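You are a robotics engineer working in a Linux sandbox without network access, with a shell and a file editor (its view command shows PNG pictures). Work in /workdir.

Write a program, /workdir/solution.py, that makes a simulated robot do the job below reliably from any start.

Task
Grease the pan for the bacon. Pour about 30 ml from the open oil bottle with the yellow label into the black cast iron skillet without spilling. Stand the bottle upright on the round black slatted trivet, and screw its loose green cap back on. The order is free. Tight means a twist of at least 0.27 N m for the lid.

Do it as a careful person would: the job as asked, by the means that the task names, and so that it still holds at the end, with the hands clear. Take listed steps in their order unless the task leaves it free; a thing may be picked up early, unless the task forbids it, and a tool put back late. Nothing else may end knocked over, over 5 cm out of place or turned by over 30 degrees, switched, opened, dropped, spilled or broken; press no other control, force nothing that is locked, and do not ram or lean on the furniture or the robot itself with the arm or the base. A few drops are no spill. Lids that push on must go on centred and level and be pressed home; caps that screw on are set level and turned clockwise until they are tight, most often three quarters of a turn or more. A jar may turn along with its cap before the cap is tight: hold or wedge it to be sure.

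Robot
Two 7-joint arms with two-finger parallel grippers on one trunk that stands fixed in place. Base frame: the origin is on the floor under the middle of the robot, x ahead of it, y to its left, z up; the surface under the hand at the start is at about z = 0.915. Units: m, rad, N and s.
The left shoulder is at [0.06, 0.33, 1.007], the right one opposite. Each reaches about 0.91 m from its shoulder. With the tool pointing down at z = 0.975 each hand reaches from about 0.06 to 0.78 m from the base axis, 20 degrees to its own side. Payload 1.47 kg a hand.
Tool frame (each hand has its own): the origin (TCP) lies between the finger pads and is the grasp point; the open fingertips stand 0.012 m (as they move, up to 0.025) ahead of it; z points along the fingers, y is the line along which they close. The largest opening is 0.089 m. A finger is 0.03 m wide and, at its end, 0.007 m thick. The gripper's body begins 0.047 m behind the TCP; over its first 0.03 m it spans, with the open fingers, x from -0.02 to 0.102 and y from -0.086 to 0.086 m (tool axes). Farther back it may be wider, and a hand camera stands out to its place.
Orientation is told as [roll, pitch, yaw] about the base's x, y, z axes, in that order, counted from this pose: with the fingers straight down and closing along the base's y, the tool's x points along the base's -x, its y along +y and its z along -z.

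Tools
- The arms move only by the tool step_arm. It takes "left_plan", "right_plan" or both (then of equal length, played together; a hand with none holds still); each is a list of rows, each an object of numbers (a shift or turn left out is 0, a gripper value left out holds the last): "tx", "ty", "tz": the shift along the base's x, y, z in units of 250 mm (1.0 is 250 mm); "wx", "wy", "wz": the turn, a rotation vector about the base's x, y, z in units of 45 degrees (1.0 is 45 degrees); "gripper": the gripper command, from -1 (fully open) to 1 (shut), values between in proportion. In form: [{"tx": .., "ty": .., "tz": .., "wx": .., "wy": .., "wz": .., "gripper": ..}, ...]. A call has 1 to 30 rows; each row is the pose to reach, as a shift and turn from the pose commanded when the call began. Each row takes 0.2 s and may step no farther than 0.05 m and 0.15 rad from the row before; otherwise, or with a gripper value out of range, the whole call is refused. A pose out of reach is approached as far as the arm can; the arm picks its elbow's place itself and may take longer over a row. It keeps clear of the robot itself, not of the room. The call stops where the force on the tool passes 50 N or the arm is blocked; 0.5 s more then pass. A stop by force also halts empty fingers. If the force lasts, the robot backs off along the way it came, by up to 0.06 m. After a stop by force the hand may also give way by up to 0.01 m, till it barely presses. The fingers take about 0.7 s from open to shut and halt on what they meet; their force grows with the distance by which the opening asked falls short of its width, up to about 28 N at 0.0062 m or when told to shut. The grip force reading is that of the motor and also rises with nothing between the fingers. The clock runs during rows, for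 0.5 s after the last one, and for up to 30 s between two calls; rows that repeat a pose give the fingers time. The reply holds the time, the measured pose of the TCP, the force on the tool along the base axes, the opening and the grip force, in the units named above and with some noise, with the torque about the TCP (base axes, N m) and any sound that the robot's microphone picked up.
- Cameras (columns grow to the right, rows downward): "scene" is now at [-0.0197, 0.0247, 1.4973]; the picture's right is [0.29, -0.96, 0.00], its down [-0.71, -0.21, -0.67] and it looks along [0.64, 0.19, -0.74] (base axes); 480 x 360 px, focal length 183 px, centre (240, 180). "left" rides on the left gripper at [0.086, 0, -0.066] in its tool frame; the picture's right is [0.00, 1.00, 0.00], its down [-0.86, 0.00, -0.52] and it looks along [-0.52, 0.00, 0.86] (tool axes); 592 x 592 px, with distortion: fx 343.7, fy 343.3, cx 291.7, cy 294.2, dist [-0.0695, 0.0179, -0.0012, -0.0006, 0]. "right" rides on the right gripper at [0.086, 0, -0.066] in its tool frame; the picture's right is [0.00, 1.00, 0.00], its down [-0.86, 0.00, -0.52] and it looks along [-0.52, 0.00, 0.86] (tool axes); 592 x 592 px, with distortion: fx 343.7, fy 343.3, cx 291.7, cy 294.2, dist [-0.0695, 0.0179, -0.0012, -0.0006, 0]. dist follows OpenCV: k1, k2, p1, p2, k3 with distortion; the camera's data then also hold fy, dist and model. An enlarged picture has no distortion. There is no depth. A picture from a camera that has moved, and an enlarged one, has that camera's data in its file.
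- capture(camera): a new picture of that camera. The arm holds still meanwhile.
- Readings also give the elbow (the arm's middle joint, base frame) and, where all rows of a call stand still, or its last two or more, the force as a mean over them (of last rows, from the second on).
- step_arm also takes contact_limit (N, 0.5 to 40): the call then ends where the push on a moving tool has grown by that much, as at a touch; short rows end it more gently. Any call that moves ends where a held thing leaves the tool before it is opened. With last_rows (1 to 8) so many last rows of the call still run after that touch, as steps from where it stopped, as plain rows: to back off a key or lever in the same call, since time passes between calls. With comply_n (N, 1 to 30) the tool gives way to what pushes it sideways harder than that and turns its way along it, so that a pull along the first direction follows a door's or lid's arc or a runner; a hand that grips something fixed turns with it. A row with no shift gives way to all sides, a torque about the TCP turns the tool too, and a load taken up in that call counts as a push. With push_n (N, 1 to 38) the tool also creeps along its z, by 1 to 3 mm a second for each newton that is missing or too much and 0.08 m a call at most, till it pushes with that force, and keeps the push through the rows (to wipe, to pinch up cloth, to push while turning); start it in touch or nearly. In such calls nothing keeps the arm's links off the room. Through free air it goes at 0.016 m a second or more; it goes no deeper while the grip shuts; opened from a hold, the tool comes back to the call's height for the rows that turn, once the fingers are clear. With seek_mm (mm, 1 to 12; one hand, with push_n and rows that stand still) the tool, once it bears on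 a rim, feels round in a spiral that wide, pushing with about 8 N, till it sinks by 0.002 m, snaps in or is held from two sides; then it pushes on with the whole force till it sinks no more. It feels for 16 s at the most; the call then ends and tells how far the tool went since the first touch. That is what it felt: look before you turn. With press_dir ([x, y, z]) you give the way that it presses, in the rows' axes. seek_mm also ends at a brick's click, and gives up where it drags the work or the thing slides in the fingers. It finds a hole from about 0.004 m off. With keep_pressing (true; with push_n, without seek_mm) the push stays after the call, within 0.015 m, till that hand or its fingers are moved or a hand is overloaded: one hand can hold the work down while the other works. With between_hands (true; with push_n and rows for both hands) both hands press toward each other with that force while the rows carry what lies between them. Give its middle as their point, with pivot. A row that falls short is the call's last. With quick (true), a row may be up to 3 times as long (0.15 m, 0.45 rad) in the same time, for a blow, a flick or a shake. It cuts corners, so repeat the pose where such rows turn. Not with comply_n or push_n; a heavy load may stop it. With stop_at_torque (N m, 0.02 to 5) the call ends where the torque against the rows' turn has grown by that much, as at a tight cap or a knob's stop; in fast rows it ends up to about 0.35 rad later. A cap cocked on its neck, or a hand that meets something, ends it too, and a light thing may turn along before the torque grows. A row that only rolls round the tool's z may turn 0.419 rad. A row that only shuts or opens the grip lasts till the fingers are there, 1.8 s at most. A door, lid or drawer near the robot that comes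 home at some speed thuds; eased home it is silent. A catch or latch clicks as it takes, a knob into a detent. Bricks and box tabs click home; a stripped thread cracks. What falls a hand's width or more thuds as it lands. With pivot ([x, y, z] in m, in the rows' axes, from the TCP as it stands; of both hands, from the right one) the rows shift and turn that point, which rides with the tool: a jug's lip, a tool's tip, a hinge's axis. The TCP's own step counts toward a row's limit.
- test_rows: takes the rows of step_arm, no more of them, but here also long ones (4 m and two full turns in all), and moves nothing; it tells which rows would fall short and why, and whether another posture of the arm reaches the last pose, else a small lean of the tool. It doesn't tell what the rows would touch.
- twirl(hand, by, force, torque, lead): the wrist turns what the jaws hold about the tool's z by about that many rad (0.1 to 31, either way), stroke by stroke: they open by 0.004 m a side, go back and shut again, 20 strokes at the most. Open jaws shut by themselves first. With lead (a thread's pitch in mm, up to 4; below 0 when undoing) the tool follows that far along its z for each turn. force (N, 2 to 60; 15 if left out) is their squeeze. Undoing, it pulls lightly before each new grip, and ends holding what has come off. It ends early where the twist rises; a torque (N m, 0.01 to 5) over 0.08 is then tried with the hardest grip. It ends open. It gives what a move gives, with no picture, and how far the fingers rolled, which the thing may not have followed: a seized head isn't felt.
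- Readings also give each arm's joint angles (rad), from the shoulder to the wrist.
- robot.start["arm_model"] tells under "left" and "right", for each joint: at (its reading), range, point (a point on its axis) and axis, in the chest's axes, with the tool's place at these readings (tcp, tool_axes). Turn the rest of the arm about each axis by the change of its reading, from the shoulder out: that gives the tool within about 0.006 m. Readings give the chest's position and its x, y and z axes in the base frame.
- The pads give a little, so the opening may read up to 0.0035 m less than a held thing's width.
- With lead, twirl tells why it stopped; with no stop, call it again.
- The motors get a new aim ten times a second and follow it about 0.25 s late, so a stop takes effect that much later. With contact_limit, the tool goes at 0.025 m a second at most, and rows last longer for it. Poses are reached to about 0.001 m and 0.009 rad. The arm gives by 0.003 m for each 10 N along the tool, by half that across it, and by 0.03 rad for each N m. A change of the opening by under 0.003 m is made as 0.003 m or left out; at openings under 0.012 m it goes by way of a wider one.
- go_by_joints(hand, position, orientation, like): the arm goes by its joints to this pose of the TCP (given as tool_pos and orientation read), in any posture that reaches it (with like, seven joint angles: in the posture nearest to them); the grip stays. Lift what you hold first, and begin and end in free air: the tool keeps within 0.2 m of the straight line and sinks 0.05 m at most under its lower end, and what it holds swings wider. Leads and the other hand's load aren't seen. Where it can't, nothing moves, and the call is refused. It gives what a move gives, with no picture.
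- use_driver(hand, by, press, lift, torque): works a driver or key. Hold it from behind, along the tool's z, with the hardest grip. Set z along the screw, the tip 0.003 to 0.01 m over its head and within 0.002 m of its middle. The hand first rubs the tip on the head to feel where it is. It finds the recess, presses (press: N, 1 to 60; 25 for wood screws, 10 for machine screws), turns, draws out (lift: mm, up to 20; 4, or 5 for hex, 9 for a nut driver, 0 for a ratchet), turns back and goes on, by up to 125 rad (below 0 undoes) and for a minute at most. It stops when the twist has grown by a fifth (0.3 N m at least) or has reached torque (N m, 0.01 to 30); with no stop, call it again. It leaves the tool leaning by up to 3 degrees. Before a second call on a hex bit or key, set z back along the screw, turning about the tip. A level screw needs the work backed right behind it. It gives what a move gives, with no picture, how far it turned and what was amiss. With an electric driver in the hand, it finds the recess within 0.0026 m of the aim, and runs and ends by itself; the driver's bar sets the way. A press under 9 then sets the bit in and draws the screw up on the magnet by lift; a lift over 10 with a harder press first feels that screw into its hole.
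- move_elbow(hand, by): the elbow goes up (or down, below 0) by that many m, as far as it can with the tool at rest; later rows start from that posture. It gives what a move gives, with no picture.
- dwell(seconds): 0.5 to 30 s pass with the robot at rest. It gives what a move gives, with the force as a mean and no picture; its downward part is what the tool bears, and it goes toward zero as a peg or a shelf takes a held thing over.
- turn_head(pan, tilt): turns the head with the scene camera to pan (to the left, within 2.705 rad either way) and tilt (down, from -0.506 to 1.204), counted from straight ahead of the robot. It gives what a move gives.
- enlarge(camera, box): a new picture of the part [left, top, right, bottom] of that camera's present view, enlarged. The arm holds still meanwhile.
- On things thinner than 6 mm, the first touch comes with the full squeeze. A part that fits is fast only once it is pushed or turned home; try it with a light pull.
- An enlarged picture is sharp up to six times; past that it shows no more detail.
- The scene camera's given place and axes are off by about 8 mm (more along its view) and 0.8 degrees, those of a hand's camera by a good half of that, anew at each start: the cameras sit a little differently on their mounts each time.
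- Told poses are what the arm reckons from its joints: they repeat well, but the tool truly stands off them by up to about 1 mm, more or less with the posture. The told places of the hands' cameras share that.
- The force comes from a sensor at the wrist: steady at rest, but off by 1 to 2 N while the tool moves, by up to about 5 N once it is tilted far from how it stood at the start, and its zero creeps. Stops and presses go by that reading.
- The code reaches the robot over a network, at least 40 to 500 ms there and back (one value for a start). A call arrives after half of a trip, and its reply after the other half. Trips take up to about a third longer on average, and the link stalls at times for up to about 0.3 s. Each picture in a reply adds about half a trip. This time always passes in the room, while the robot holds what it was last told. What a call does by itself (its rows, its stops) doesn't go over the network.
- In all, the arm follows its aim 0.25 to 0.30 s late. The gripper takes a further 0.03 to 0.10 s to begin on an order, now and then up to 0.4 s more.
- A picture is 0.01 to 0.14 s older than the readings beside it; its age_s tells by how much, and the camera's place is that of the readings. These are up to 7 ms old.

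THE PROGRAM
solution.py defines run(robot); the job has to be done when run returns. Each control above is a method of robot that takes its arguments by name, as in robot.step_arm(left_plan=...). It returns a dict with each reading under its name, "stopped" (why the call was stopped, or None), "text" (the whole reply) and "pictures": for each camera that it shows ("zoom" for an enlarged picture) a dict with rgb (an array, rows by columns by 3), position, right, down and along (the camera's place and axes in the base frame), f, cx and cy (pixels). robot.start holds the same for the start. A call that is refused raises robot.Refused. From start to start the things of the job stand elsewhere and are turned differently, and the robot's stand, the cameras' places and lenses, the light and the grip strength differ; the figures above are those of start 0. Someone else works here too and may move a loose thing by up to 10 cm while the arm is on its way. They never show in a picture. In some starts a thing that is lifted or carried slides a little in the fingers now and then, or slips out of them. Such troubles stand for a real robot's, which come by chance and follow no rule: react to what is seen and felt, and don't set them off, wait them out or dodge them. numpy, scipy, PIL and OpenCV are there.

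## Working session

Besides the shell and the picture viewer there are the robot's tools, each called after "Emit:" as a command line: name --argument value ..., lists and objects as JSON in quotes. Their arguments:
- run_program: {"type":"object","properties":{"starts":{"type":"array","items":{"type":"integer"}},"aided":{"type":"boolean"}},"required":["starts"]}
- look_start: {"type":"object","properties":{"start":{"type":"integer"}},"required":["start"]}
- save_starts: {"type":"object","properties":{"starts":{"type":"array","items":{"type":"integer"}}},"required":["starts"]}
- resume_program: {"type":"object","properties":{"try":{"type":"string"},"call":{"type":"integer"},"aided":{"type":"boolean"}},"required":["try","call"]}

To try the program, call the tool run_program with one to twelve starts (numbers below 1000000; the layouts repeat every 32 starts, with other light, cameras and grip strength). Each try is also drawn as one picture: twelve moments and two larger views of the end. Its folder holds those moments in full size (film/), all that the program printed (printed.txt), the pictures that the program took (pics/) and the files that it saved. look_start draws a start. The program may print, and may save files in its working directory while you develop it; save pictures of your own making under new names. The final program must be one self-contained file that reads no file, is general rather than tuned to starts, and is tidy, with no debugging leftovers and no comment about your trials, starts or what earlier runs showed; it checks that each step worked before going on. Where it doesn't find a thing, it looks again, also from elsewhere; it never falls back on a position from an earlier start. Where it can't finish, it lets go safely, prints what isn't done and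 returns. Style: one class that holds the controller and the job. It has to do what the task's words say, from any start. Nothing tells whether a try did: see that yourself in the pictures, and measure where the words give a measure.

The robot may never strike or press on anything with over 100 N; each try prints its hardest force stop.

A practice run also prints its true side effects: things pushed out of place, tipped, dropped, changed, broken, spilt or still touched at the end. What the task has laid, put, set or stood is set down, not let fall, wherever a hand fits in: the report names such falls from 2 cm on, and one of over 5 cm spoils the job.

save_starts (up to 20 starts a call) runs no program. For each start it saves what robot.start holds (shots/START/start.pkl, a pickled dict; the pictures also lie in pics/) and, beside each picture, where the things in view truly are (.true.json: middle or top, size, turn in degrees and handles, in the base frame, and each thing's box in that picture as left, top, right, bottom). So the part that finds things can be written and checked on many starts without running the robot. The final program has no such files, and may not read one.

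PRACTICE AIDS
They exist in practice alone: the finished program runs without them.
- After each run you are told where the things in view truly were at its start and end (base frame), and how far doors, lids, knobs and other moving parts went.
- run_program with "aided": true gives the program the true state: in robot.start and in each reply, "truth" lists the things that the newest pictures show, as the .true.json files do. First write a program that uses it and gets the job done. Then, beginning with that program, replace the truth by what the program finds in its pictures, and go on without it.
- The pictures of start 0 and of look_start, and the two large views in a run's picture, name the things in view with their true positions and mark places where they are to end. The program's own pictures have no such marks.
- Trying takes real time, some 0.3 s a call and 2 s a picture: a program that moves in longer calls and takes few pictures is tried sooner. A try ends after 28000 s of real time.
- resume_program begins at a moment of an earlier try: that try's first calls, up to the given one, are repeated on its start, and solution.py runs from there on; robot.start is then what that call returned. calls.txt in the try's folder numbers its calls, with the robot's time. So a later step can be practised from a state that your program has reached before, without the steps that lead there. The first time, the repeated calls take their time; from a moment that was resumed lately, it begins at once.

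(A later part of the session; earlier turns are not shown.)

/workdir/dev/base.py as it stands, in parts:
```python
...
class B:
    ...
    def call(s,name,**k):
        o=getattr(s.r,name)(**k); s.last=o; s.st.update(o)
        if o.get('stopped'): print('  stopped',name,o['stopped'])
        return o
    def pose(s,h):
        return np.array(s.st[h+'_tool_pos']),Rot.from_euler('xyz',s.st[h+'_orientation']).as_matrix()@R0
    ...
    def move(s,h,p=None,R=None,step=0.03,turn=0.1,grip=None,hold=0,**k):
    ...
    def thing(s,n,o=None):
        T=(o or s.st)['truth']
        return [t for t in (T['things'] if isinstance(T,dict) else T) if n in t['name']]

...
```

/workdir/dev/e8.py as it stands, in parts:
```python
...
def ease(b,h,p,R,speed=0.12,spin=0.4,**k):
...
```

View /workdir/dev/v.png

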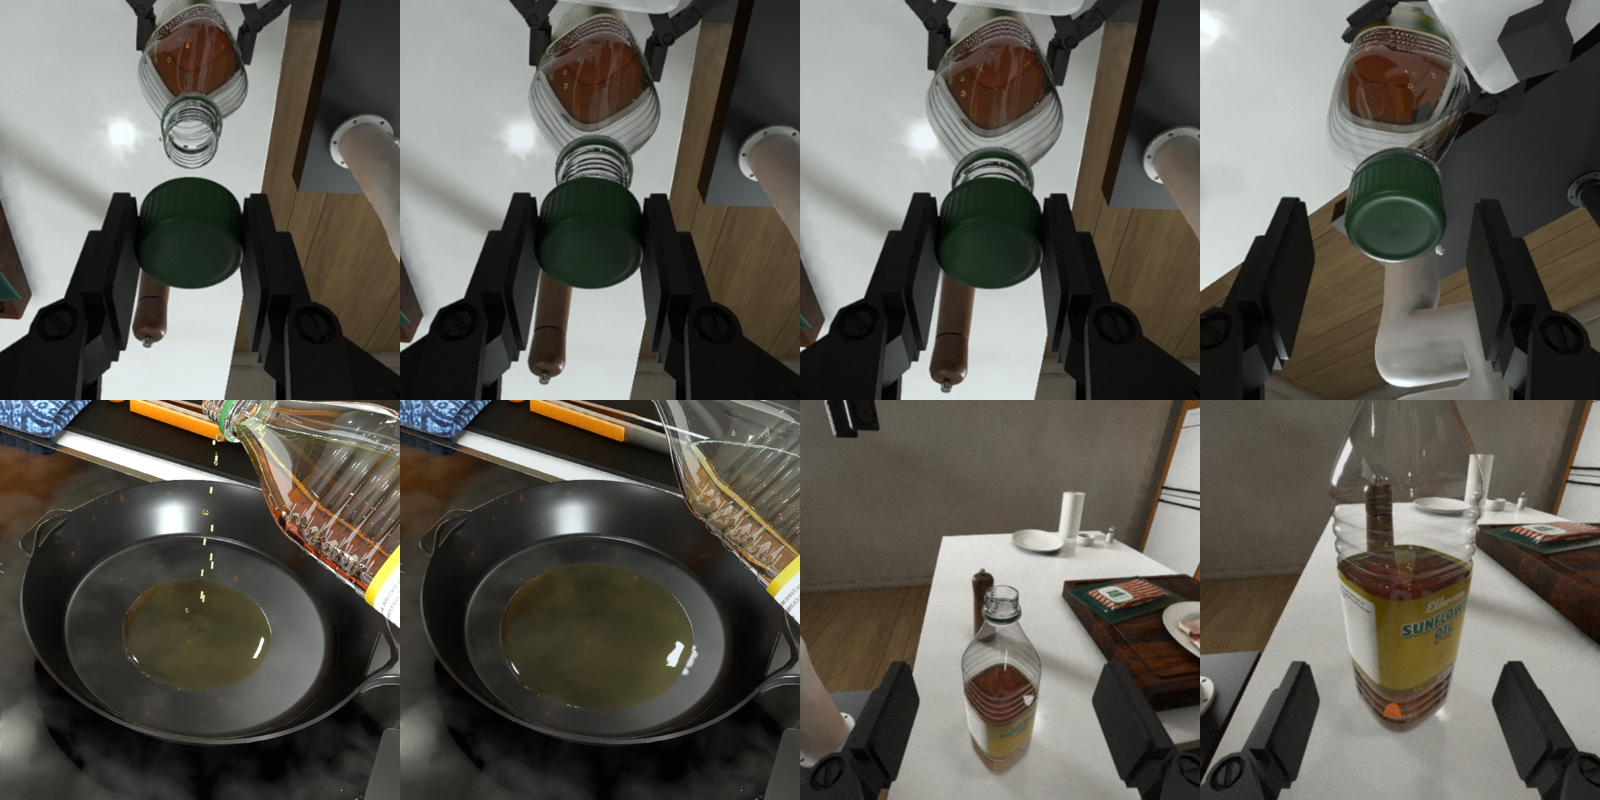

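```bash
cd /workdir; grep -n -B8 -A1 twirl runs/012_start1/calls.txt | cut -d- -f2- | tr '\n' ';'
sed -n '1,/^def run/p' dev/e8.py | head -n -1 > dev/lib8.py
cat > dev/e9.py <<'E'
def extra(o): print('    ',o['stopped'],[l for l in o['text'].split('\n') if not l.startswith(('right_','left_','chest','head','time','stopped'))])
def rel(b):
    l=b.thing('lid')[0]; t=b.thing('bottle')[0]; print('     lid',l['centre'],l['foot_top_z'],l['yaw'],l['tilt'],'bottle',t['centre'],t['yaw'],t['tilt'],'tcp',b.pose('left')[0],b.st['left_wrist_force'],b.st['left_width'],b.st['time_s'])
def run(robot):
    np.set_printoptions(precision=4)
    b=B(robot); p,R=b.pose('left'); p0=p.copy()
    for off in [(-0.001,-0.001),(0,0),(0.002,0),(-0.003,-0.002),(0,0.003),(0.004,0.004),(-0.001,-0.001)]:
        print('off',off); p=p0+[off[0],off[1],0]
        ease(b,'left',p,R,0.03); b.move('left',p-[0,0,0.03],R,step=0.002,contact_limit=4); rel(b)
        o=b.call('step_arm',left_plan=[{}]*5,push_n=6); extra(o); rel(b)
        o=b.call('step_arm',left_plan=[{}]*3,push_n=8,seek_mm=5); extra(o); rel(b)
        pp=b.pose('left')[0]; pp[2]=p0[2]; b.move('left',pp,R,step=0.003,contact_limit=6); rel(b)
E
cat dev/base.py dev/lib8.py dev/e9.py > solution.py
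```

```text
135 178.3 s dwell;136 178.7 s capture;137 181.3 s step_arm;138 181.6 s capture;139 183.8 s step_arm;140 184.1 s capture;141 186.2 s step_arm;142 186.6 s capture;143:143 235.8 s twirl;144 236.2 s capture;
```

Emit:
resume_program --try "012_start1" --call 139 --aided true

```text
start 1: the program crashed; ended at 276 s after 20 calls; force stops 0; side effects: oil is still touched; oil/cap is still touched; picture: runs/013_start1/film.png
truly, at the start (base frame, m): sunflower oil bottle middle [0.449, 0.186, 1.051], turned 30.0 degrees; cast iron skillet middle [0.796, -0.078, 0.954], turned -179.0 degrees; trivet top [0.439, -0.178, 0.933], turned 178.0 degrees; trivet middle [0.439, -0.178, 0.924], turned 178.0 degrees; lid middle [0.41, 0.02, 0.924], turned -90.0 degrees
truly, at the end (base frame, m): sunflower oil bottle middle [0.403, 0.08, 1.052], turned 37.0 degrees; cast iron skillet middle [0.796, -0.078, 0.954], turned -179.0 degrees; trivet top [0.439, -0.178, 0.933], turned 178.0 degrees; lid middle [0.397, 0.071, 1.202], turned -100.0 degrees; trivet middle [0.439, -0.178, 0.924], turned 178.0 degrees; pepper mill middle [0.45, 0.45, 1.005], turned -90.0 degrees
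truly, parts that move: soap pump slides from 0 (shut) to 14 (open) mm: -0 at the start, -0 to -0 on the way, -0 at the end; soap spout collar turns from 0 (shut) to 60 (open) degrees: 0 at the start, 0 to 0 on the way, 0 at the end; disposer button slides from 0 (shut) to 6 (open) mm: -0 at the start, -0 to -0 on the way, -0 at the end
1, 1.0] 0.0363 231.4
     None ["left joints allow a turn about the tool's z of: [2.094, -4.014]"]
     lid [0.402, 0.081, 1.197] [1.188, 1.206] -99.0 0 bottle [0.403, 0.081, 1.052] 34.0 1 tcp [0.4025 0.0813 1.2153] [0.4, 0.0, 6.7] 0.0363 233.3
     None ["left joints allow a turn about the tool's z of: [2.094, -3.84]", 'the left tool went since the first touch: [0.0048, -0.0017, 0.0]']
     lid [0.407, 0.079, 1.197] [1.188, 1.207] -99.0 1 bottle [0.404, 0.08, 1.052] 35.0 1 tcp [0.4072 0.0797 1.215 ] [-1.4, 2.2, 6.8] 0.0363 250.3
     lid [0.407, 0.078, 1.202] [1.193, 1.212] -100.0 0 bottle [0.403, 0.081, 1.052] 36.0 1 tcp [0.4076 0.0785 1.2201] [0.5, 0.2, 0.2] 0.0363 252.0
off (-0.003, -0.002)
  stopped step_arm stopped in row 8 (left hand): the force on the tool changed by as much as was asked; the commanded pose now lies on the row's line, as far along as the tool got
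     lid [0.398, 0.079, 1.198] [1.188, 1.207] -100.0 0 bottle [0.403, 0.081, 1.052] 36.0 1 tcp [0.3986 0.0794 1.2153] [0.2, 0.0, 0.3] 0.0363 255.7
     None ["left joints allow a turn about the tool's z of: [2.094, -4.014]"]
     lid [0.398, 0.079, 1.197] [1.188, 1.207] -100.0 0 bottle [0.403, 0.081, 1.052] 36.0 1 tcp [0.3979 0.0799 1.2153] [0.1, 0.4, 6.8] 0.0363 257.5
     None ["left joints allow a turn about the tool's z of: [2.094, -3.84]", 'the left tool went since the first touch: [0.0014, -0.0045, 0.0]']
     lid [0.399, 0.075, 1.197] [1.188, 1.207] -99.0 1 bottle [0.402, 0.078, 1.052] 37.0 1 tcp [0.3993 0.0754 1.2151] [2.4, 4.7, 8.9] 0.0363 274.6
 276.2 p [0.3971, 0.0715, 1.2198] q [0.436, -0.037, 0.202, 1.339, 0.021, 1.85, -0.901] el [0.0919, 0.3031, 1.302] F [0.0, 0.1, 0.3] T [-0.02, -0.01, 0.01] w 0.0363 26.3
Traceback (most recent call last):
  File "solution.py", line 123, in run
    pp=b.pose('left')[0]; pp[2]=p0[2]; b.move('left',pp,R,step=0.003,contact_limit=6); rel(b)
                                       ~~~~~~^^^^^^^^^^^^^^^^^^^^^^^^^^^^^^^^^^^^^^^^
  File "solution.py", line 41, in move
    if p is not None and not o.get('stopped') and np.linalg.norm(s.pose(h)[0]-p)>0.006: s.show(h); raise RuntimeError('short')
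                                                                                                   ^^^^^^^^^^^^^^^^^^^^^^^^^^^
RuntimeError: short
```

```bash
cd /workdir; ls runs | tail -1; cut -c1-260 runs/$(ls runs | tail -1)/printed.txt | grep -v "  stopped step_arm"
```

```text
013_start1
off (-0.001, -0.001)
     lid [0.4, 0.08, 1.197] [1.188, 1.206] -100.0 0 bottle [0.4, 0.082, 1.052] 33.0 0 tcp [0.3996 0.0805 1.215 ] [0.6, -0.1, 0.4] 0.0363 187.6
     None ["left joints allow a turn about the tool's z of: [2.094, -4.014]"]
     lid [0.399, 0.079, 1.197] [1.188, 1.206] -100.0 0 bottle [0.4, 0.082, 1.052] 33.0 0 tcp [0.3992 0.0803 1.2149] [0.8, -0.2, 5.5] 0.0363 189.4
     stopped in row 3 (left hand): it sank and bears again, or is held from two sides; the commanded pose is now the measured one ["left joints allow a turn about the tool's z of: [2.094, -4.014]", 'the left tool went since the first touch: [0.004, 0.0042, -0.
     lid [0.403, 0.083, 1.186] [1.177, 1.195] -100.0 1 bottle [0.402, 0.082, 1.052] 34.0 1 tcp [0.4033 0.0843 1.2039] [-0.2, 0.3, 0.5] 0.0363 205.5
     lid [0.404, 0.084, 1.188] [1.179, 1.198] -100.0 1 bottle [0.402, 0.082, 1.054] 34.0 1 tcp [0.4039 0.0848 1.206 ] [0.2, 0.3, 0.0] 0.0363 207.1
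off (0, 0)
     lid [0.401, 0.081, 1.198] [1.189, 1.208] -99.0 1 bottle [0.402, 0.082, 1.053] 34.0 1 tcp [0.4009 0.0819 1.2163] [0.3, -0.1, 0.7] 0.0363 211.7
     None ["left joints allow a turn about the tool's z of: [2.094, -4.014]"]
     lid [0.401, 0.081, 1.197] [1.188, 1.207] -99.0 0 bottle [0.402, 0.081, 1.052] 34.0 1 tcp [0.401  0.082  1.2153] [0.0, 0.3, 6.2] 0.0363 213.6
     stopped in row 3 (left hand): it sank and bears again, or is held from two sides; the commanded pose is now the measured one ["left joints allow a turn about the tool's z of: [2.094, -4.014]", 'the left tool went since the first touch: [0.0049, 0.002, -0.
     lid [0.406, 0.083, 1.186] [1.176, 1.196] -100.0 1 bottle [0.403, 0.081, 1.052] 34.0 1 tcp [0.406  0.0842 1.2039] [-0.2, 0.4, 0.4] 0.0363 226.0
     lid [0.406, 0.083, 1.188] [1.179, 1.198] -100.0 1 bottle [0.403, 0.081, 1.054] 34.0 1 tcp [0.4062 0.0843 1.206 ] [0.0, 0.2, -0.2] 0.0363 227.5
off (0.002, 0)
     lid [0.403, 0.08, 1.198] [1.189, 1.207] -99.0 0 bottle [0.403, 0.081, 1.053] 34.0 1 tcp [0.4026 0.0811 1.2157] [0.2, 0.1, 1.0] 0.0363 231.4
     None ["left joints allow a turn about the tool's z of: [2.094, -4.014]"]
     lid [0.402, 0.081, 1.197] [1.188, 1.206] -99.0 0 bottle [0.403, 0.081, 1.052] 34.0 1 tcp [0.4025 0.0813 1.2153] [0.4, 0.0, 6.7] 0.0363 233.3
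     None ["left joints allow a turn about the tool's z of: [2.094, -3.84]", 'the left tool went since the first touch: [0.0048, -0.0017, 0.0]']
     lid [0.407, 0.079, 1.197] [1.188, 1.207] -99.0 1 bottle [0.404, 0.08, 1.052] 35.0 1 tcp [0.4072 0.0797 1.215 ] [-1.4, 2.2, 6.8] 0.0363 250.3
     lid [0.407, 0.078, 1.202] [1.193, 1.212] -100.0 0 bottle [0.403, 0.081, 1.052] 36.0 1 tcp [0.4076 0.0785 1.2201] [0.5, 0.2, 0.2] 0.0363 252.0
off (-0.003, -0.002)
     lid [0.398, 0.079, 1.198] [1.188, 1.207] -100.0 0 bottle [0.403, 0.081, 1.052] 36.0 1 tcp [0.3986 0.0794 1.2153] [0.2, 0.0, 0.3] 0.0363 255.7
     None ["left joints allow a turn about the tool's z of: [2.094, -4.014]"]
     lid [0.398, 0.079, 1.197] [1.188, 1.207] -100.0 0 bottle [0.403, 0.081, 1.052] 36.0 1 tcp [0.3979 0.0799 1.2153] [0.1, 0.4, 6.8] 0.0363 257.5
     None ["left joints allow a turn about the tool's z of: [2.094, -3.84]", 'the left tool went since the first touch: [0.0014, -0.0045, 0.0]']
     lid [0.399, 0.075, 1.197] [1.188, 1.207] -99.0 1 bottle [0.402, 0.078, 1.052] 37.0 1 tcp [0.3993 0.0754 1.2151] [2.4, 4.7, 8.9] 0.0363 274.6
 276.2 p [0.3971, 0.0715, 1.2198] q [0.436, -0.037, 0.202, 1.339, 0.021, 1.85, -0.901] el [0.0919, 0.3031, 1.302] F [0.0, 0.1, 0.3] T [-0.02, -0.01, 0.01] w 0.0363 26.3
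Traceback (most recent call last):
  File "solution.py", line 123, in run
    pp=b.pose('left')[0]; pp[2]=p0[2]; b.move('left',pp,R,step=0.003,contact_limit=6); rel(b)
                                       ~~~~~~^^^^^^^^^^^^^^^^^^^^^^^^^^^^^^^^^^^^^^^^
  File "solution.py", line 41, in move
    if p is not None and not o.get('stopped') and np.linalg.norm(s.pose(h)[0]-p)>0.006: s.show(h); raise RuntimeError('short')
                                                                                                   ^^^^^^^^^^^^^^^^^^^^^^^^^^^
RuntimeError: short
```

```bash
cd /workdir; ls; ls dev runs; cat dev/base.py; cat dev/e8.py
```

```text
dev
pics
runs
shots
solution.py
start0
dev:
__pycache__
base.py
cam.py
e1.py
e2.py
e3.py
e4.py
e5.py
e6.py
e7.py
e8.py
e9.py
kin.py
lib8.py
lst.py
m0.png
m1.png
plan1.py
v.png

runs:
003_start0
004_start2
005_start2
005_start34
005_start4
005_start5
006_start2
007_start2
008_start2
009_start2
010_start2
011_start0
011_start1
012_start1
013_start1
import numpy as np, pickle, os, time
from scipy.spatial.transform import Rotation as Rot
np.set_printoptions(precision=4,suppress=True,linewidth=200)
R0=np.diag([-1.,1,-1])
def rot(axis,a): return Rot.from_rotvec(np.asarray(axis,float)*a).as_matrix()
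def side(yaw,roll=0,pitch=0):
    z=np.array([np.cos(yaw),np.sin(yaw),0]); x=np.array([0,0,1.]); R=np.c_[x,np.cross(z,x),z]
    return rot(z,roll)@rot(R[:,1],pitch)@R
def down(yaw): return rot([0,0,1],yaw)@R0
class B:
    def __init__(s,robot):
        s.r=robot; s.last=robot.start; s.n=0; s.st=dict(robot.start)
    def call(s,name,**k):
        o=getattr(s.r,name)(**k); s.last=o; s.st.update(o)
        if o.get('stopped'): print('  stopped',name,o['stopped'])
        return o
    def pose(s,h):
        return np.array(s.st[h+'_tool_pos']),Rot.from_euler('xyz',s.st[h+'_orientation']).as_matrix()@R0
    def q(s,h): return np.array(s.st[h+'_joint angles'])
    def joints(s,h,p,R,like=None):
        k=dict(hand=h,position=[float(v) for v in p],orientation=[float(v) for v in Rot.from_matrix(R@R0.T).as_euler('xyz')])
        if like is not None: k['like']=[float(v) for v in like]
        return s.call('go_by_joints',**k)
    def move(s,h,p=None,R=None,step=0.03,turn=0.1,grip=None,hold=0,**k):
        p0,Ra=s.pose(h)
        d=np.zeros(3) if p is None else np.array(p)-p0
        w=np.zeros(3) if R is None else Rot.from_matrix(R@Ra.T).as_rotvec()
        n=int(max(1,np.ceil(np.linalg.norm(d)/step),np.ceil(np.linalg.norm(w)/turn)))
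        while n>0:
            m=min(n,30-hold); rows=[]
            for i in list(range(1,m+1))+[m]*hold:
                a=d*i/n/0.25; b=w*i/n/(np.pi/4)
                r=dict(tx=a[0],ty=a[1],tz=a[2],wx=b[0],wy=b[1],wz=b[2])
                if grip is not None: r['gripper']=grip
                rows.append({x:float(y) for x,y in r.items()})
            o=s.call('step_arm',**{h+'_plan':rows},**k)
            if o.get('stopped'): break
            d=d*(n-m)/n; w=w*(n-m)/n; n-=m
        for l in o['text'].split('\n'):
            if 'reach' in l: print('  ',l)
        if p is not None and not o.get('stopped') and np.linalg.norm(s.pose(h)[0]-p)>0.006: s.show(h); raise RuntimeError('short')
        return o
    def show(s,h,tag=''):
        o=s.st; print(tag,o['time_s'],'p',o[h+'_tool_pos'],'q',o[h+'_joint angles'],'el',o[h+'_elbow'],'F',o[h+'_wrist_force'],'T',o[h+'_ft_torque'],'w',o[h+'_width'],o[h+'_gripper_force'])
    def weigh(s,h,sec,tag=''):
        o=s.call('dwell',seconds=sec); print(tag,sec,o['time_s'],o[h+'_mean force'],o[h+'_ft_torque']); return o
    def snap(s,cam,name,box=None):
        o=s.call('capture',camera=cam) if box is None else s.call('enlarge',camera=cam,box=box)
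        pic=list(o['pictures'].values())[0]
        import cv2; pickle.dump(dict(pic={k:v for k,v in pic.items() if k!='rgb'},png=cv2.imencode('.png',pic['rgb'])[1],truth=o.get('truth'),st={k:v for k,v in s.st.items() if k not in('pictures','truth','text')}),open(name+'.pkl','wb')); return pic
    def grip(s,h,g,n=5): return s.call('step_arm',**{h+'_plan':[{'gripper':g}]*n})
    def save(s,o,name):
        pickle.dump({k:v for k,v in o.items()},open(name+'.pkl','wb'))
    def thing(s,n,o=None):
        T=(o or s.st)['truth']
        return [t for t in (T['things'] if isinstance(T,dict) else T) if n in t['name']]

def look(pos,at,up=None):
    """tool pose that puts the hand camera at pos looking at `at`, camera on top"""
    a=np.array(at,float)-pos; a/=np.linalg.norm(a)
    yaw=np.arctan2(a[1],a[0]); el=np.arcsin(a[2])
    R=side(yaw,0,el+np.radians(31.26))
    return np.array(pos)-R@[0.086,0,-0.066],R
import warnings; warnings.filterwarnings('ignore')
def approach(b,h=0.11,depth=0.0,yaw=None):
    t=b.thing('bottle')[0]; c=np.array(t['centre']); yaw=np.radians((t['yaw']-45)%90+45) if yaw is None else yaw
    b.move('left',[0.25,0.5,1.35])
    b.move('right',[0.35,-0.25,1.35])
    z=np.array([np.cos(yaw),np.sin(yaw),0])
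    b.joints('right',[0.45,-0.2,1.3],side(1.4),[0.2,-0.1,0,2.0,1.9,1.3,-2.4])
    p=c-0.15*z; p[2]=1.3
    b.move('right',p,side(yaw))
    p[2]=0.915+h
    b.move('right',p,side(yaw))
    print(b.thing('bottle'))
    b.snap('right','near'); c=np.array(b.thing('bottle')[0]['centre'])
    p=c+depth*z; p[2]=0.915+h
    b.move('right',p,side(yaw),step=0.01,contact_limit=3); b.show('right')
    return p,yaw
import sys; sys.path.insert(0,'/workdir/dev')
import cv2
from cam import warp, project
from plan1 import ikp, heading, Arm
def ease(b,h,p,R,speed=0.12,spin=0.4,**k):
    p0,Ra=b.pose(h); d=np.array(p)-p0; w=Rot.from_matrix(R@Ra.T).as_rotvec()
    n=int(max(2,np.ceil(np.linalg.norm(d)/speed/0.2),np.ceil(np.linalg.norm(w)/spin/0.2)))
    parts=-(-n//30); n=-(-n//parts)
    for j in range(parts):
        s=np.arange(1,n+1)/n; s=(3*s*s-2*s**3)/parts
        o=b.call('step_arm',**{h+'_plan':[dict(zip(['tx','ty','tz','wx','wy','wz'],map(float,np.r_[d*t/0.25,w*t/(np.pi/4)]))) for t in s]},**k)
        if o.get('stopped'): return o
    for l in o['text'].split('\n'):
        if 'reach' in l or 'ound' in l: print('  ',l)
    if np.linalg.norm(b.pose(h)[0]-p)>0.008: b.show(h); raise RuntimeError('short')
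    return o
def zoom(b,cam,name,P,size):
    pic=b.snap(cam,name+'_full'); uv=project(pic,P); d=np.linalg.norm(np.array(P)-pic['position']); h=size*pic['f']/d; H,W=pic['rgb'].shape[:2]; w=h*W/H
    box=[int(max(0,uv[0]-w)),int(max(0,uv[1]-h)),int(min(W,uv[0]+w)),int(min(H,uv[1]+h))]
    return b.snap(cam,name,box),box
def xy(b,n): 
    t=b.thing(n)
    if not t: print('unseen',n); return b.mem[n]
    t=t[0]; c=np.array(t.get('centre',t.get('top')))
    if n=='skillet': a=np.radians(t['yaw']); c=c-0.05*np.array([np.cos(a),np.sin(a),0])
    if n in b.mem and np.linalg.norm((c-b.mem[n])[:2])>0.01 and (n not in b.held): print('MOVED',n,b.mem[n],c,b.st['time_s'])
    b.mem[n]=c; return c
def watch(b):
    for n in ['bottle','skillet','trivet','lid','mill']:
        if b.thing(n): xy(b,n)
def inhand(b,tag):
    t=b.thing('bottle')[0]; p,R=b.pose('right'); print('   inhand',tag,(np.array(t['centre'])-p)@R,t['yaw'],t['tilt'],b.st['right_width'],b.st['right_gripper_force'])
def run(robot):
    b=B(robot); b.mem={}; b.held=[]; watch(b)
    Ra=Arm(robot.start['arm_model']['right']); La=Arm(robot.start['arm_model']['left'])
    Z=np.array([0,0,1.])
    b.joints('left',[0.28,0.40,1.34],down(0.6),[0,-0.4,0,1.4,0,2.0,-2.0])
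    ease(b,'right',[0.35,-0.3,1.35],down(0),0.15)
    b.joints('right',[0.42,-0.28,1.32],side(1.3),[-0.5,-0.4,0,2.1,1.4,1.6,-1.9]); b.show('right')
    b.call('turn_head',pan=0.0,tilt=0.8); b.snap('scene','head'); watch(b); b.snap('right','r_ready'); b.snap('left','l_ready')
    b.snap('scene','tileL',[40,90,280,270]); b.snap('scene','tileR',[200,90,440,270])
    zoom(b,'scene','z_pan',xy(b,'skillet'),0.25); zoom(b,'scene','z_ring',xy(b,'bottle')+0.1*Z,0.12)
    for k in range(3):
        c=xy(b,'bottle'); y=heading(c); R=side(y); p=np.r_[c[:2],1.2]-0.12*R[:,2]
        ease(b,'right',np.r_[p[:2],1.32],R,0.15); ease(b,'right',p,R,0.15); b.snap('right','s1_%d'%k); watch(b)
        if np.linalg.norm(xy(b,'bottle')-c)>0.005: continue
        p=np.r_[c[:2],1.02]-0.085*R[:,2]; ease(b,'right',p,R); b.snap('right','s2_%d'%k); watch(b)
        if np.linalg.norm(xy(b,'bottle')-c)<0.005: break
    print('off flats',(np.degrees(y)-b.thing('bottle')[0]['yaw']+45)%90-45)
    g=np.r_[c[:2],1.02]; ease(b,'right',g,R,0.04); b.snap('right','s3'); watch(b); b.held=['bottle']
    f0=b.weigh('right',0.5,'empty')['right_mean force'][2]
    b.grip('right',1); b.snap('right','held'); inhand(b,'shut')
    ease(b,'right',g+0.04*Z,R,0.04); W=f0-b.weigh('right',0.5,'lifted')['right_mean force'][2]; print('weight',W)
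    zoom(b,'scene','z_lift',g+0.18*Z,0.1); inhand(b,'lifted'); b.snap('right','lifted')
    if b.thing('bottle')[0]['centre'][2]<1.065: print('SLIPPED'); 
    ease(b,'right',np.r_[g[:2],1.15],R,0.08)
    zoom(b,'scene','z_high',g+0.27*Z,0.1); inhand(b,'high'); watch(b)
    if b.thing('bottle')[0]['centre'][2]<1.14: print('LOST'); return
    y=np.radians(68); u=np.array([np.sin(y),-np.cos(y),0]); pan=xy(b,'skillet')
    p=np.r_[pan[:2],1.15]-0.17*u; ease(b,'right',p,side(y)); zoom(b,'scene','z_over',p+0.14*Z,0.1); inhand(b,'over'); watch(b)
    pan=xy(b,'skillet')
    for az,el,dist,off in [(110,48,0.5,10),(115,45,0.5,15),(115,42,0.56,15)]:
        a,e=np.radians([az,el]); C=np.r_[pan[:2],0.93]+dist*np.array([np.cos(e)*np.cos(a),np.cos(e)*np.sin(a),np.sin(e)])
        Rl=side(a-np.pi+np.radians(off),0,np.radians(31-el+3)); pl=C-Rl@[0.086,0,-0.066]
        q,ok=ikp(La,pl,Rl,[0,0.5,0,1.3,1.3,1.2,-1.6],30)
        if ok and q[3]>0.6: break
    b.joints('left',pl,Rl,q); b.show('left')
    _,box=zoom(b,'left','l_pan',np.r_[pan[:2],0.95],0.15); watch(b); pan=xy(b,'skillet')
    t=b.thing('bottle')[0]; Ln=t['foot_top_z'][1]-b.pose('right')[0][2]
    p=np.r_[pan[:2],1.15]-Ln*u; ease(b,'right',p,side(y,0.5)); p[2]=1.11
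    th=np.radians(80-(W-8.1)*3-7); ease(b,'right',p,side(y,th),spin=0.3); b.show('right')
    b.snap('left','l_tilt'); inhand(b,'tilt'); watch(b)
    def yel(pic):
        f=cv2.GaussianBlur(warp(pic,pan,0.11,0.928,0.001).astype(np.float32),(0,0),2); return np.log(f[...,:2].mean(2)+3)-np.log(f[...,2]+3)
    ref=yel(b.snap('left','p_ref',box)); gg=np.arange(-110,111); disc=np.hypot(*np.meshgrid(gg,gg))<100; A0=0; t0=b.st['time_s']; rate=0
    for k in range(60):
        dth=np.radians(0.5 if A0<2 else (0.3 if rate<6 else 0))
        if dth: b.call('step_arm',right_plan=[dict(wx=np.cos(y)*dth/(np.pi/4),wy=np.sin(y)*dth/(np.pi/4))]); th+=dth
        o=b.call('dwell',seconds=0.5)
        A=(((yel(b.snap('left','p%02d'%k,box))-ref)>0.13)&disc).sum()/100; rate=(A-A0)/(o['time_s']-t0); A0=A; t0=o['time_s']
        Rm=b.pose('right')[1]
        if A>0.3: print('pour',k,o['time_s'],round(np.degrees(th),2),round(np.degrees(np.arccos(Rm[2,0])),2),o['right_mean force'][2],A)
        if A+1.0*rate>125: break
    ease(b,'right',p,side(y,th-0.2),spin=0.4)
    for k in range(3):
        b.call('dwell',seconds=2); print('after',(((yel(b.snap('left','p_after%d'%k,box))-ref)>0.13)&disc).sum()/100)
    inhand(b,'poured'); p[2]=1.15; ease(b,'right',p,side(y),spin=0.3); b.snap('left','p_end',box); b.snap('right','up1'); inhand(b,'upright')
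    b.joints('left',[0.33,0.30,1.34],down(0.6),[0,-0.4,0,1.4,0,2.0,-2.0])
    park=np.array([0.40,-0.38,1.15]); ease(b,'right',park,side(heading(park))); b.show('right'); b.snap('scene','head2'); watch(b); inhand(b,'park')
    for k in range(3):
        c=xy(b,'lid'); ease(b,'left',np.r_[c[:2],1.08],down(0.2),0.15); b.snap('left','c1_%d'%k); watch(b)
        if np.linalg.norm(xy(b,'lid')-c)>0.005: continue
        ease(b,'left',np.r_[c[:2],0.98],down(0.2)); b.snap('left','c2_%d'%k); watch(b)
        if np.linalg.norm(xy(b,'lid')-c)<0.005: break
    b.held.append('lid'); gc=np.r_[c[:2],0.942]
    b.grip('left',-0.4,3); ease(b,'left',gc,down(0.2),0.04); b.show('left'); b.grip('left',1); b.show('left'); b.grip('left',-0.4); ease(b,'left',gc,down(0.2+np.pi/2),spin=0.45); b.grip('left',1); b.show('left')
    b.snap('left','c_held'); ease(b,'left',gc+0.06*Z,down(0.2+np.pi/2),0.06); b.snap('left','c_lift'); print(b.thing('lid'),b.pose('left')[0])
    if b.st['left_width']<0.02: print('CAP LOST'); return
    ease(b,'left',np.r_[c[:2],1.27],down(1.6)); ease(b,'left',[0.38,0.25,1.27],down(1.6)); b.snap('scene','head3'); watch(b)
    spot=np.array([0.40,0.08,1.15]); 
    if np.linalg.norm((xy(b,'trivet')-spot)[:2])<0.16: spot[1]=0.13
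    R=side(heading(spot)); ease(b,'right',spot,R); zoom(b,'scene','z_spot',spot+0.14*Z,0.1); inhand(b,'spot')
    drop=b.thing('bottle')[0]['foot_top_z'][0]-0.915; ease(b,'right',spot-(drop-0.01)*Z,R,0.08)
    ease(b,'right',spot-(drop+0.008)*Z,R,0.02,contact_limit=5); b.show('right'); b.weigh('right',0.5,'stood'); b.snap('scene','head4'); print(b.thing('bottle'))
    n=xy(b,'bottle'); ease(b,'left',np.r_[n[:2],1.27],down(1.6)); b.snap('left','n1'); ease(b,'left',np.r_[n[:2],1.225],down(1.6)); b.snap('left','n2'); print(b.thing('lid'),b.pose('left')[0]); b.show('left')
    o=ease(b,'left',np.r_[n[:2],1.185],down(1.6),0.02,contact_limit=4); b.show('left'); b.snap('left','n3'); print(b.thing('lid'))
    o=b.call('twirl',hand='left',by=12.0,force=20,torque=0.4,lead=3); print([l for l in o['text'].split('\n') if not l.startswith(('right','chest','head'))]); b.snap('left','n4'); print(b.thing('lid'),b.thing('bottle'))
    p,Rl=b.pose('left'); b.grip('left',-1); ease(b,'left',np.r_[p[:2],1.3],Rl); b.snap('left','n5'); zoom(b,'scene','z_capped',np.r_[n[:2],1.17],0.06)
    b.joints('left',[0.33,0.30,1.34],down(0.6),[0,-0.4,0,1.4,0,2.0,-2.0])
    p,R=b.pose('right'); ease(b,'right',p+0.05*Z,R,0.05); b.snap('scene','head5'); inhand(b,'lift2'); watch(b)
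    t=xy(b,'trivet'); R=side(heading(t)); p=np.r_[t[:2],p[2]+0.05]; ease(b,'right',p,R); zoom(b,'scene','z_triv',t,0.16); watch(b); inhand(b,'triv')
    ease(b,'right',p-0.045*Z,R,0.02,contact_limit=5); b.show('right'); b.grip('right',-1); p=b.pose('right')[0]-0.1*R[:,2]; ease(b,'right',p,R,0.06); b.snap('right','r_end'); ease(b,'right',p+0.25*Z,R); b.snap('scene','head6')
```

```bash
cd /workdir; cat dev/cam.py; cat dev/kin.py; cat dev/plan1.py; cat dev/e9.py; nproc; free -g
```

```text
import numpy as np, cv2, pickle, json
from kin import truth
np.set_printoptions(precision=4,suppress=True,linewidth=200)
def axes(p): return np.array([p['right'],p['down'],p['along']],float)
def project(p,P):
    c=(np.asarray(P,float)-p['position'])@axes(p).T
    x=c[...,0]/c[...,2]; y=c[...,1]/c[...,2]
    if 'dist' in p:
        k1,k2,p1,p2,k3=p['dist']; r=x*x+y*y; g=1+r*(k1+r*(k2+r*k3))
        x,y=x*g+2*p1*x*y+p2*(r+2*x*x),y*g+p1*(r+2*y*y)+2*p2*x*y
    return np.stack([p['f']*x+p['cx'],p.get('fy',p['f'])*y+p['cy']],-1)
def ray(p,uv):
    uv=np.asarray(uv,float); K=np.array([[p['f'],0,p['cx']],[0,p.get('fy',p['f']),p['cy']],[0,0,1]])
    n=cv2.undistortPoints(uv.reshape(-1,1,2),K,np.array(p.get('dist',np.zeros(5)),float)).reshape(uv.shape)
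    return np.concatenate([n,np.ones(n.shape[:-1]+(1,))],-1)@axes(p)
def onplane(p,uv,z):
    r=ray(p,uv); return p['position']+r*((z-p['position'][2])/r[...,2])[...,None]
def warp(p,c,half,z,res):
    g=np.arange(-half,half+1e-9,res); X,Y=np.meshgrid(c[0]-g,c[1]-g,indexing='ij')
    uv=project(p,np.stack([X,Y,np.full_like(X,z)],-1)).astype(np.float32)
    return cv2.remap(p['rgb'],uv[...,0],uv[...,1],cv2.INTER_LINEAR)
def start(s): return pickle.load(open(f'/workdir/shots/{s}/start.pkl','rb'))
def load(run,n):
    d=pickle.load(open(f'/workdir/runs/{run}/{n}.pkl','rb'))
    if 'png' in d: d['pic']['rgb']=cv2.imdecode(d['png'],1)
    return d
def save(im,n='v'): cv2.imwrite(f'/workdir/dev/{n}.png',np.ascontiguousarray(im[...,::-1]) if im.ndim==3 else im)
def gam(im,g=0.5): return (255*(im/255.)**g).astype(np.uint8)
def grid(ims,nc):
    h=max(i.shape[0] for i in ims); w=max(i.shape[1] for i in ims); nr=-(-len(ims)//nc)
    W=np.zeros((nr*h,nc*w,3),np.uint8)
    for k,i in enumerate(ims):
        if i.ndim==2: i=np.dstack([i]*3)
        W[k//nc*h:k//nc*h+i.shape[0],k%nc*w:k%nc*w+i.shape[1]]=i
    return W
import numpy as np, pickle, json
from scipy.spatial.transform import Rotation as Rot
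def rot(axis,a):
    x,y,z=axis; K=np.array([[0,-z,y],[z,0,-x],[-y,x,0]])
    return np.eye(3)+np.sin(a)*K+(1-np.cos(a))*K@K
class Arm:
    def __init__(s,m,chest=np.array([0,0,1.007])):
        s.at=np.array(m['at']); s.rng=np.array(m['range']); s.pt=np.array(m['point'])+chest
        s.ax=np.array(m['axis']); s.ax/=np.linalg.norm(s.ax,axis=1)[:,None]
        s.tcp=np.array(m['tcp'])+chest; s.R=np.array(m['tool_axes']).T
    def fk(s,q):
        R=np.eye(3); t=np.zeros(3); P=[];A=[]
        for i in range(7):
            P.append(R@s.pt[i]+t); A.append(R@s.ax[i])
            Ri=rot(s.ax[i],q[i]-s.at[i]); t=R@(s.pt[i]-Ri@s.pt[i])+t; R=R@Ri
        return R@s.tcp+t,R@s.R,np.array(P),np.array(A)
    def ik(s,p,R,q0,it=100,qpref=None):
        q=np.array(q0,float)
        for k in range(it):
            pp,RR,P,A=s.fk(q)
            e=np.r_[p-pp,0.3*Rot.from_matrix(R@RR.T).as_rotvec()]
            if np.linalg.norm(e)<1e-4: return q,True
            J=np.vstack([np.cross(A,pp-P).T,0.3*A.T])
            dq=J.T@np.linalg.solve(J@J.T+1e-4*np.eye(6),e)
            q=np.clip(q+dq*min(1,0.3/abs(dq).max()),s.rng[:,0],s.rng[:,1])
        return q,False
def side(yaw,roll=0,pitch=0):
    z=np.array([np.cos(yaw),np.sin(yaw),0]); x=np.array([0,0,1.]); R=np.c_[x,np.cross(z,x),z]
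    return rot(z,roll)@rot(R[:,1],pitch)@R
def truth(s):
    th={}
    for c in ['scene','left','right']:
        for t in json.load(open(f'/workdir/shots/{s}/pics/000_{c}.true.json'))['things']:
            n=t['name'].split()[-1]
            if 'top' in t: th[n]=dict(t,centre=t['top'])
            elif n not in th: th[n]=t
    k=th['skillet']; a=np.radians(k['yaw']); th['bowl']={'centre':np.array(k['centre'])-0.05*np.array([np.cos(a),np.sin(a),0])}
    return th
d=pickle.load(open('/workdir/shots/0/start.pkl','rb'))
L=Arm(d['arm_model']['left']); Rr=Arm(d['arm_model']['right'])
if __name__=='__main__':
    np.set_printoptions(precision=2,suppress=True,linewidth=200)
    rng=np.random.default_rng(0)
    for name,p,yaw in [('pick',[0.443,0.144,1.03],70),('pick far',[0.482,0.348,1.03],70),('pick near',[0.254,0.13,1.03],90),('trivet',[0.32,-0.307,1.05],90),('trivet',[0.567,-0.33,1.05],50),('pour',[0.8,-0.1,1.1],45)]:
        print(name); sols=[]
        for k in range(60):
            q,ok=Rr.ik(np.array(p),side(np.radians(yaw)),rng.uniform(Rr.rng[:,0],Rr.rng[:,1]))
            if ok:
                P=Rr.fk(q)[2]
                if P[3,2]>1.1 and P[5,2]>1.03 and abs(q[2])<1.5: sols.append((q,P))
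        for q,P in sorted(sols,key=lambda a:a[0][2])[:6]: print('  ',q,'elb',P[3],'wr',P[5])
from kin import *
np.set_printoptions(precision=2,suppress=True,linewidth=200)
def ikp(A,p,R,q0,it=60):
    q=np.array(q0,float); q0=np.array(q0,float); W=np.array([0,0,1,0,0,0,0.])
    for k in range(it):
        pp,RR,P,Ax=A.fk(q)
        e=np.r_[p-pp,0.3*Rot.from_matrix(R@RR.T).as_rotvec()]
        J=np.vstack([np.cross(Ax,pp-P).T,0.3*Ax.T]); Ji=J.T@np.linalg.inv(J@J.T+1e-4*np.eye(6))
        dq=Ji@e+((np.eye(7)-Ji@J)@(0.5*W*(q0-q)) if k<it-8 else 0)
        q=np.clip(q+dq*min(1,0.3/(abs(dq).max()+1e-9)),A.rng[:,0]+0.1,A.rng[:,1]-0.1)
    return q,np.linalg.norm(e)<1e-3
def heading(p):
    d=np.array(p[:2])-[0.06,-0.33]; r=np.linalg.norm(d); l=0.28; g=np.radians(48)
    w=-l*np.cos(g)+np.sqrt(max(0,r*r-(l*np.sin(g))**2)); w=np.clip(w,0.34,0.6)
    return np.arctan2(d[1],d[0])+np.arccos(np.clip((r*r+l*l-w*w)/(2*r*l),-1,1))
if __name__=='__main__':
  for name,p in [('pick',[0.443,0.144,1.025]),('far',[0.482,0.348,1.025]),('vfar',[0.52,0.41,1.025]),('near',[0.254,0.13,1.025]),('b',[0.503,-0.021,1.025]),('tr',[0.32,-0.307,1.045]),('tr',[0.567,-0.33,1.045]),('tr',[0.398,-0.42,1.045]),('tr',[0.335,-0.084,1.045]),('cap',[0.4,0.1,1.025])]:
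    y=heading(p)
    for back,z in [(0,p[2]),(0.12,p[2]),(0.12,1.2)]:
        pp=np.array(p)-back*side(y)[:,2]; pp[2]=z
        q,ok=ikp(Rr,pp,side(y),[0.2,0.1,0,2.0,2.0,1.3,-2.3]); P=Rr.fk(q)[2]
        print(name,p,round(np.degrees(y)),ok,q,P[3],P[5])
  for pan in [(0.915,-0.208),(1.0,-0.2),(0.886,-0.048),(0.665,-0.02),(0.71,-0.149),(0.8,0.033)]:
    for y in np.radians([55,65,75]):
        u=np.array([np.sin(y),-np.cos(y),0]); p=np.r_[pan,1.11]-0.165*u
        q,ok=ikp(Rr,p,side(y,1.4),[0.2,0.1,0,2.0,2.0,1.3,-0.9]); P=Rr.fk(q)[2]
        print('pour',pan,round(np.degrees(y)),ok,q,P[3],P[5])
    best=[]
    for az in (85,95,105,115):
      for el in (32,38,44,50):
        for dist in (0.42,0.5,0.58):
          for off in (0,15):
            a,e=np.radians([az,el]); C=np.r_[pan,0.93]+dist*np.array([np.cos(e)*np.cos(a),np.cos(e)*np.sin(a),np.sin(e)])
            R=side(a-np.pi+np.radians(off),0,np.radians(31-el-3)); p=C-R@[0.086,0,-0.066]
            q,ok=ikp(L,p,R,[0,0.5,0,1.3,1.8,1.4,-2.0],30); P=L.fk(q)[2]
            if ok and q[3]>0.6: best.append((el,az,dist,off,q,P[3],P[5],p))
    best.sort(key=lambda b:(-b[0],b[1],b[2]))
    print(len(best)); 
    for b in best[:3]: print('   obs',*b)
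def extra(o): print('    ',o['stopped'],[l for l in o['text'].split('\n') if not l.startswith(('right_','left_','chest','head','time','stopped'))])
def rel(b):
    l=b.thing('lid')[0]; t=b.thing('bottle')[0]; print('     lid',l['centre'],l['foot_top_z'],l['yaw'],l['tilt'],'bottle',t['centre'],t['yaw'],t['tilt'],'tcp',b.pose('left')[0],b.st['left_wrist_force'],b.st['left_width'],b.st['time_s'])
def run(robot):
    np.set_printoptions(precision=4)
    b=B(robot); p,R=b.pose('left'); p0=p.copy()
    for off in [(-0.001,-0.001),(0,0),(0.002,0),(-0.003,-0.002),(0,0.003),(0.004,0.004),(-0.001,-0.001)]:
        print('off',off); p=p0+[off[0],off[1],0]
        ease(b,'left',p,R,0.03); b.move('left',p-[0,0,0.03],R,step=0.002,contact_limit=4); rel(b)
        o=b.call('step_arm',left_plan=[{}]*5,push_n=6); extra(o); rel(b)
        o=b.call('step_arm',left_plan=[{}]*3,push_n=8,seek_mm=5); extra(o); rel(b)
        pp=b.pose('left')[0]; pp[2]=p0[2]; b.move('left',pp,R,step=0.003,contact_limit=6); rel(b)
2
               total        used        free      shared  buff/cache   available
Mem:               3           0           3           0           0           3
Swap:              0           0           0
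```

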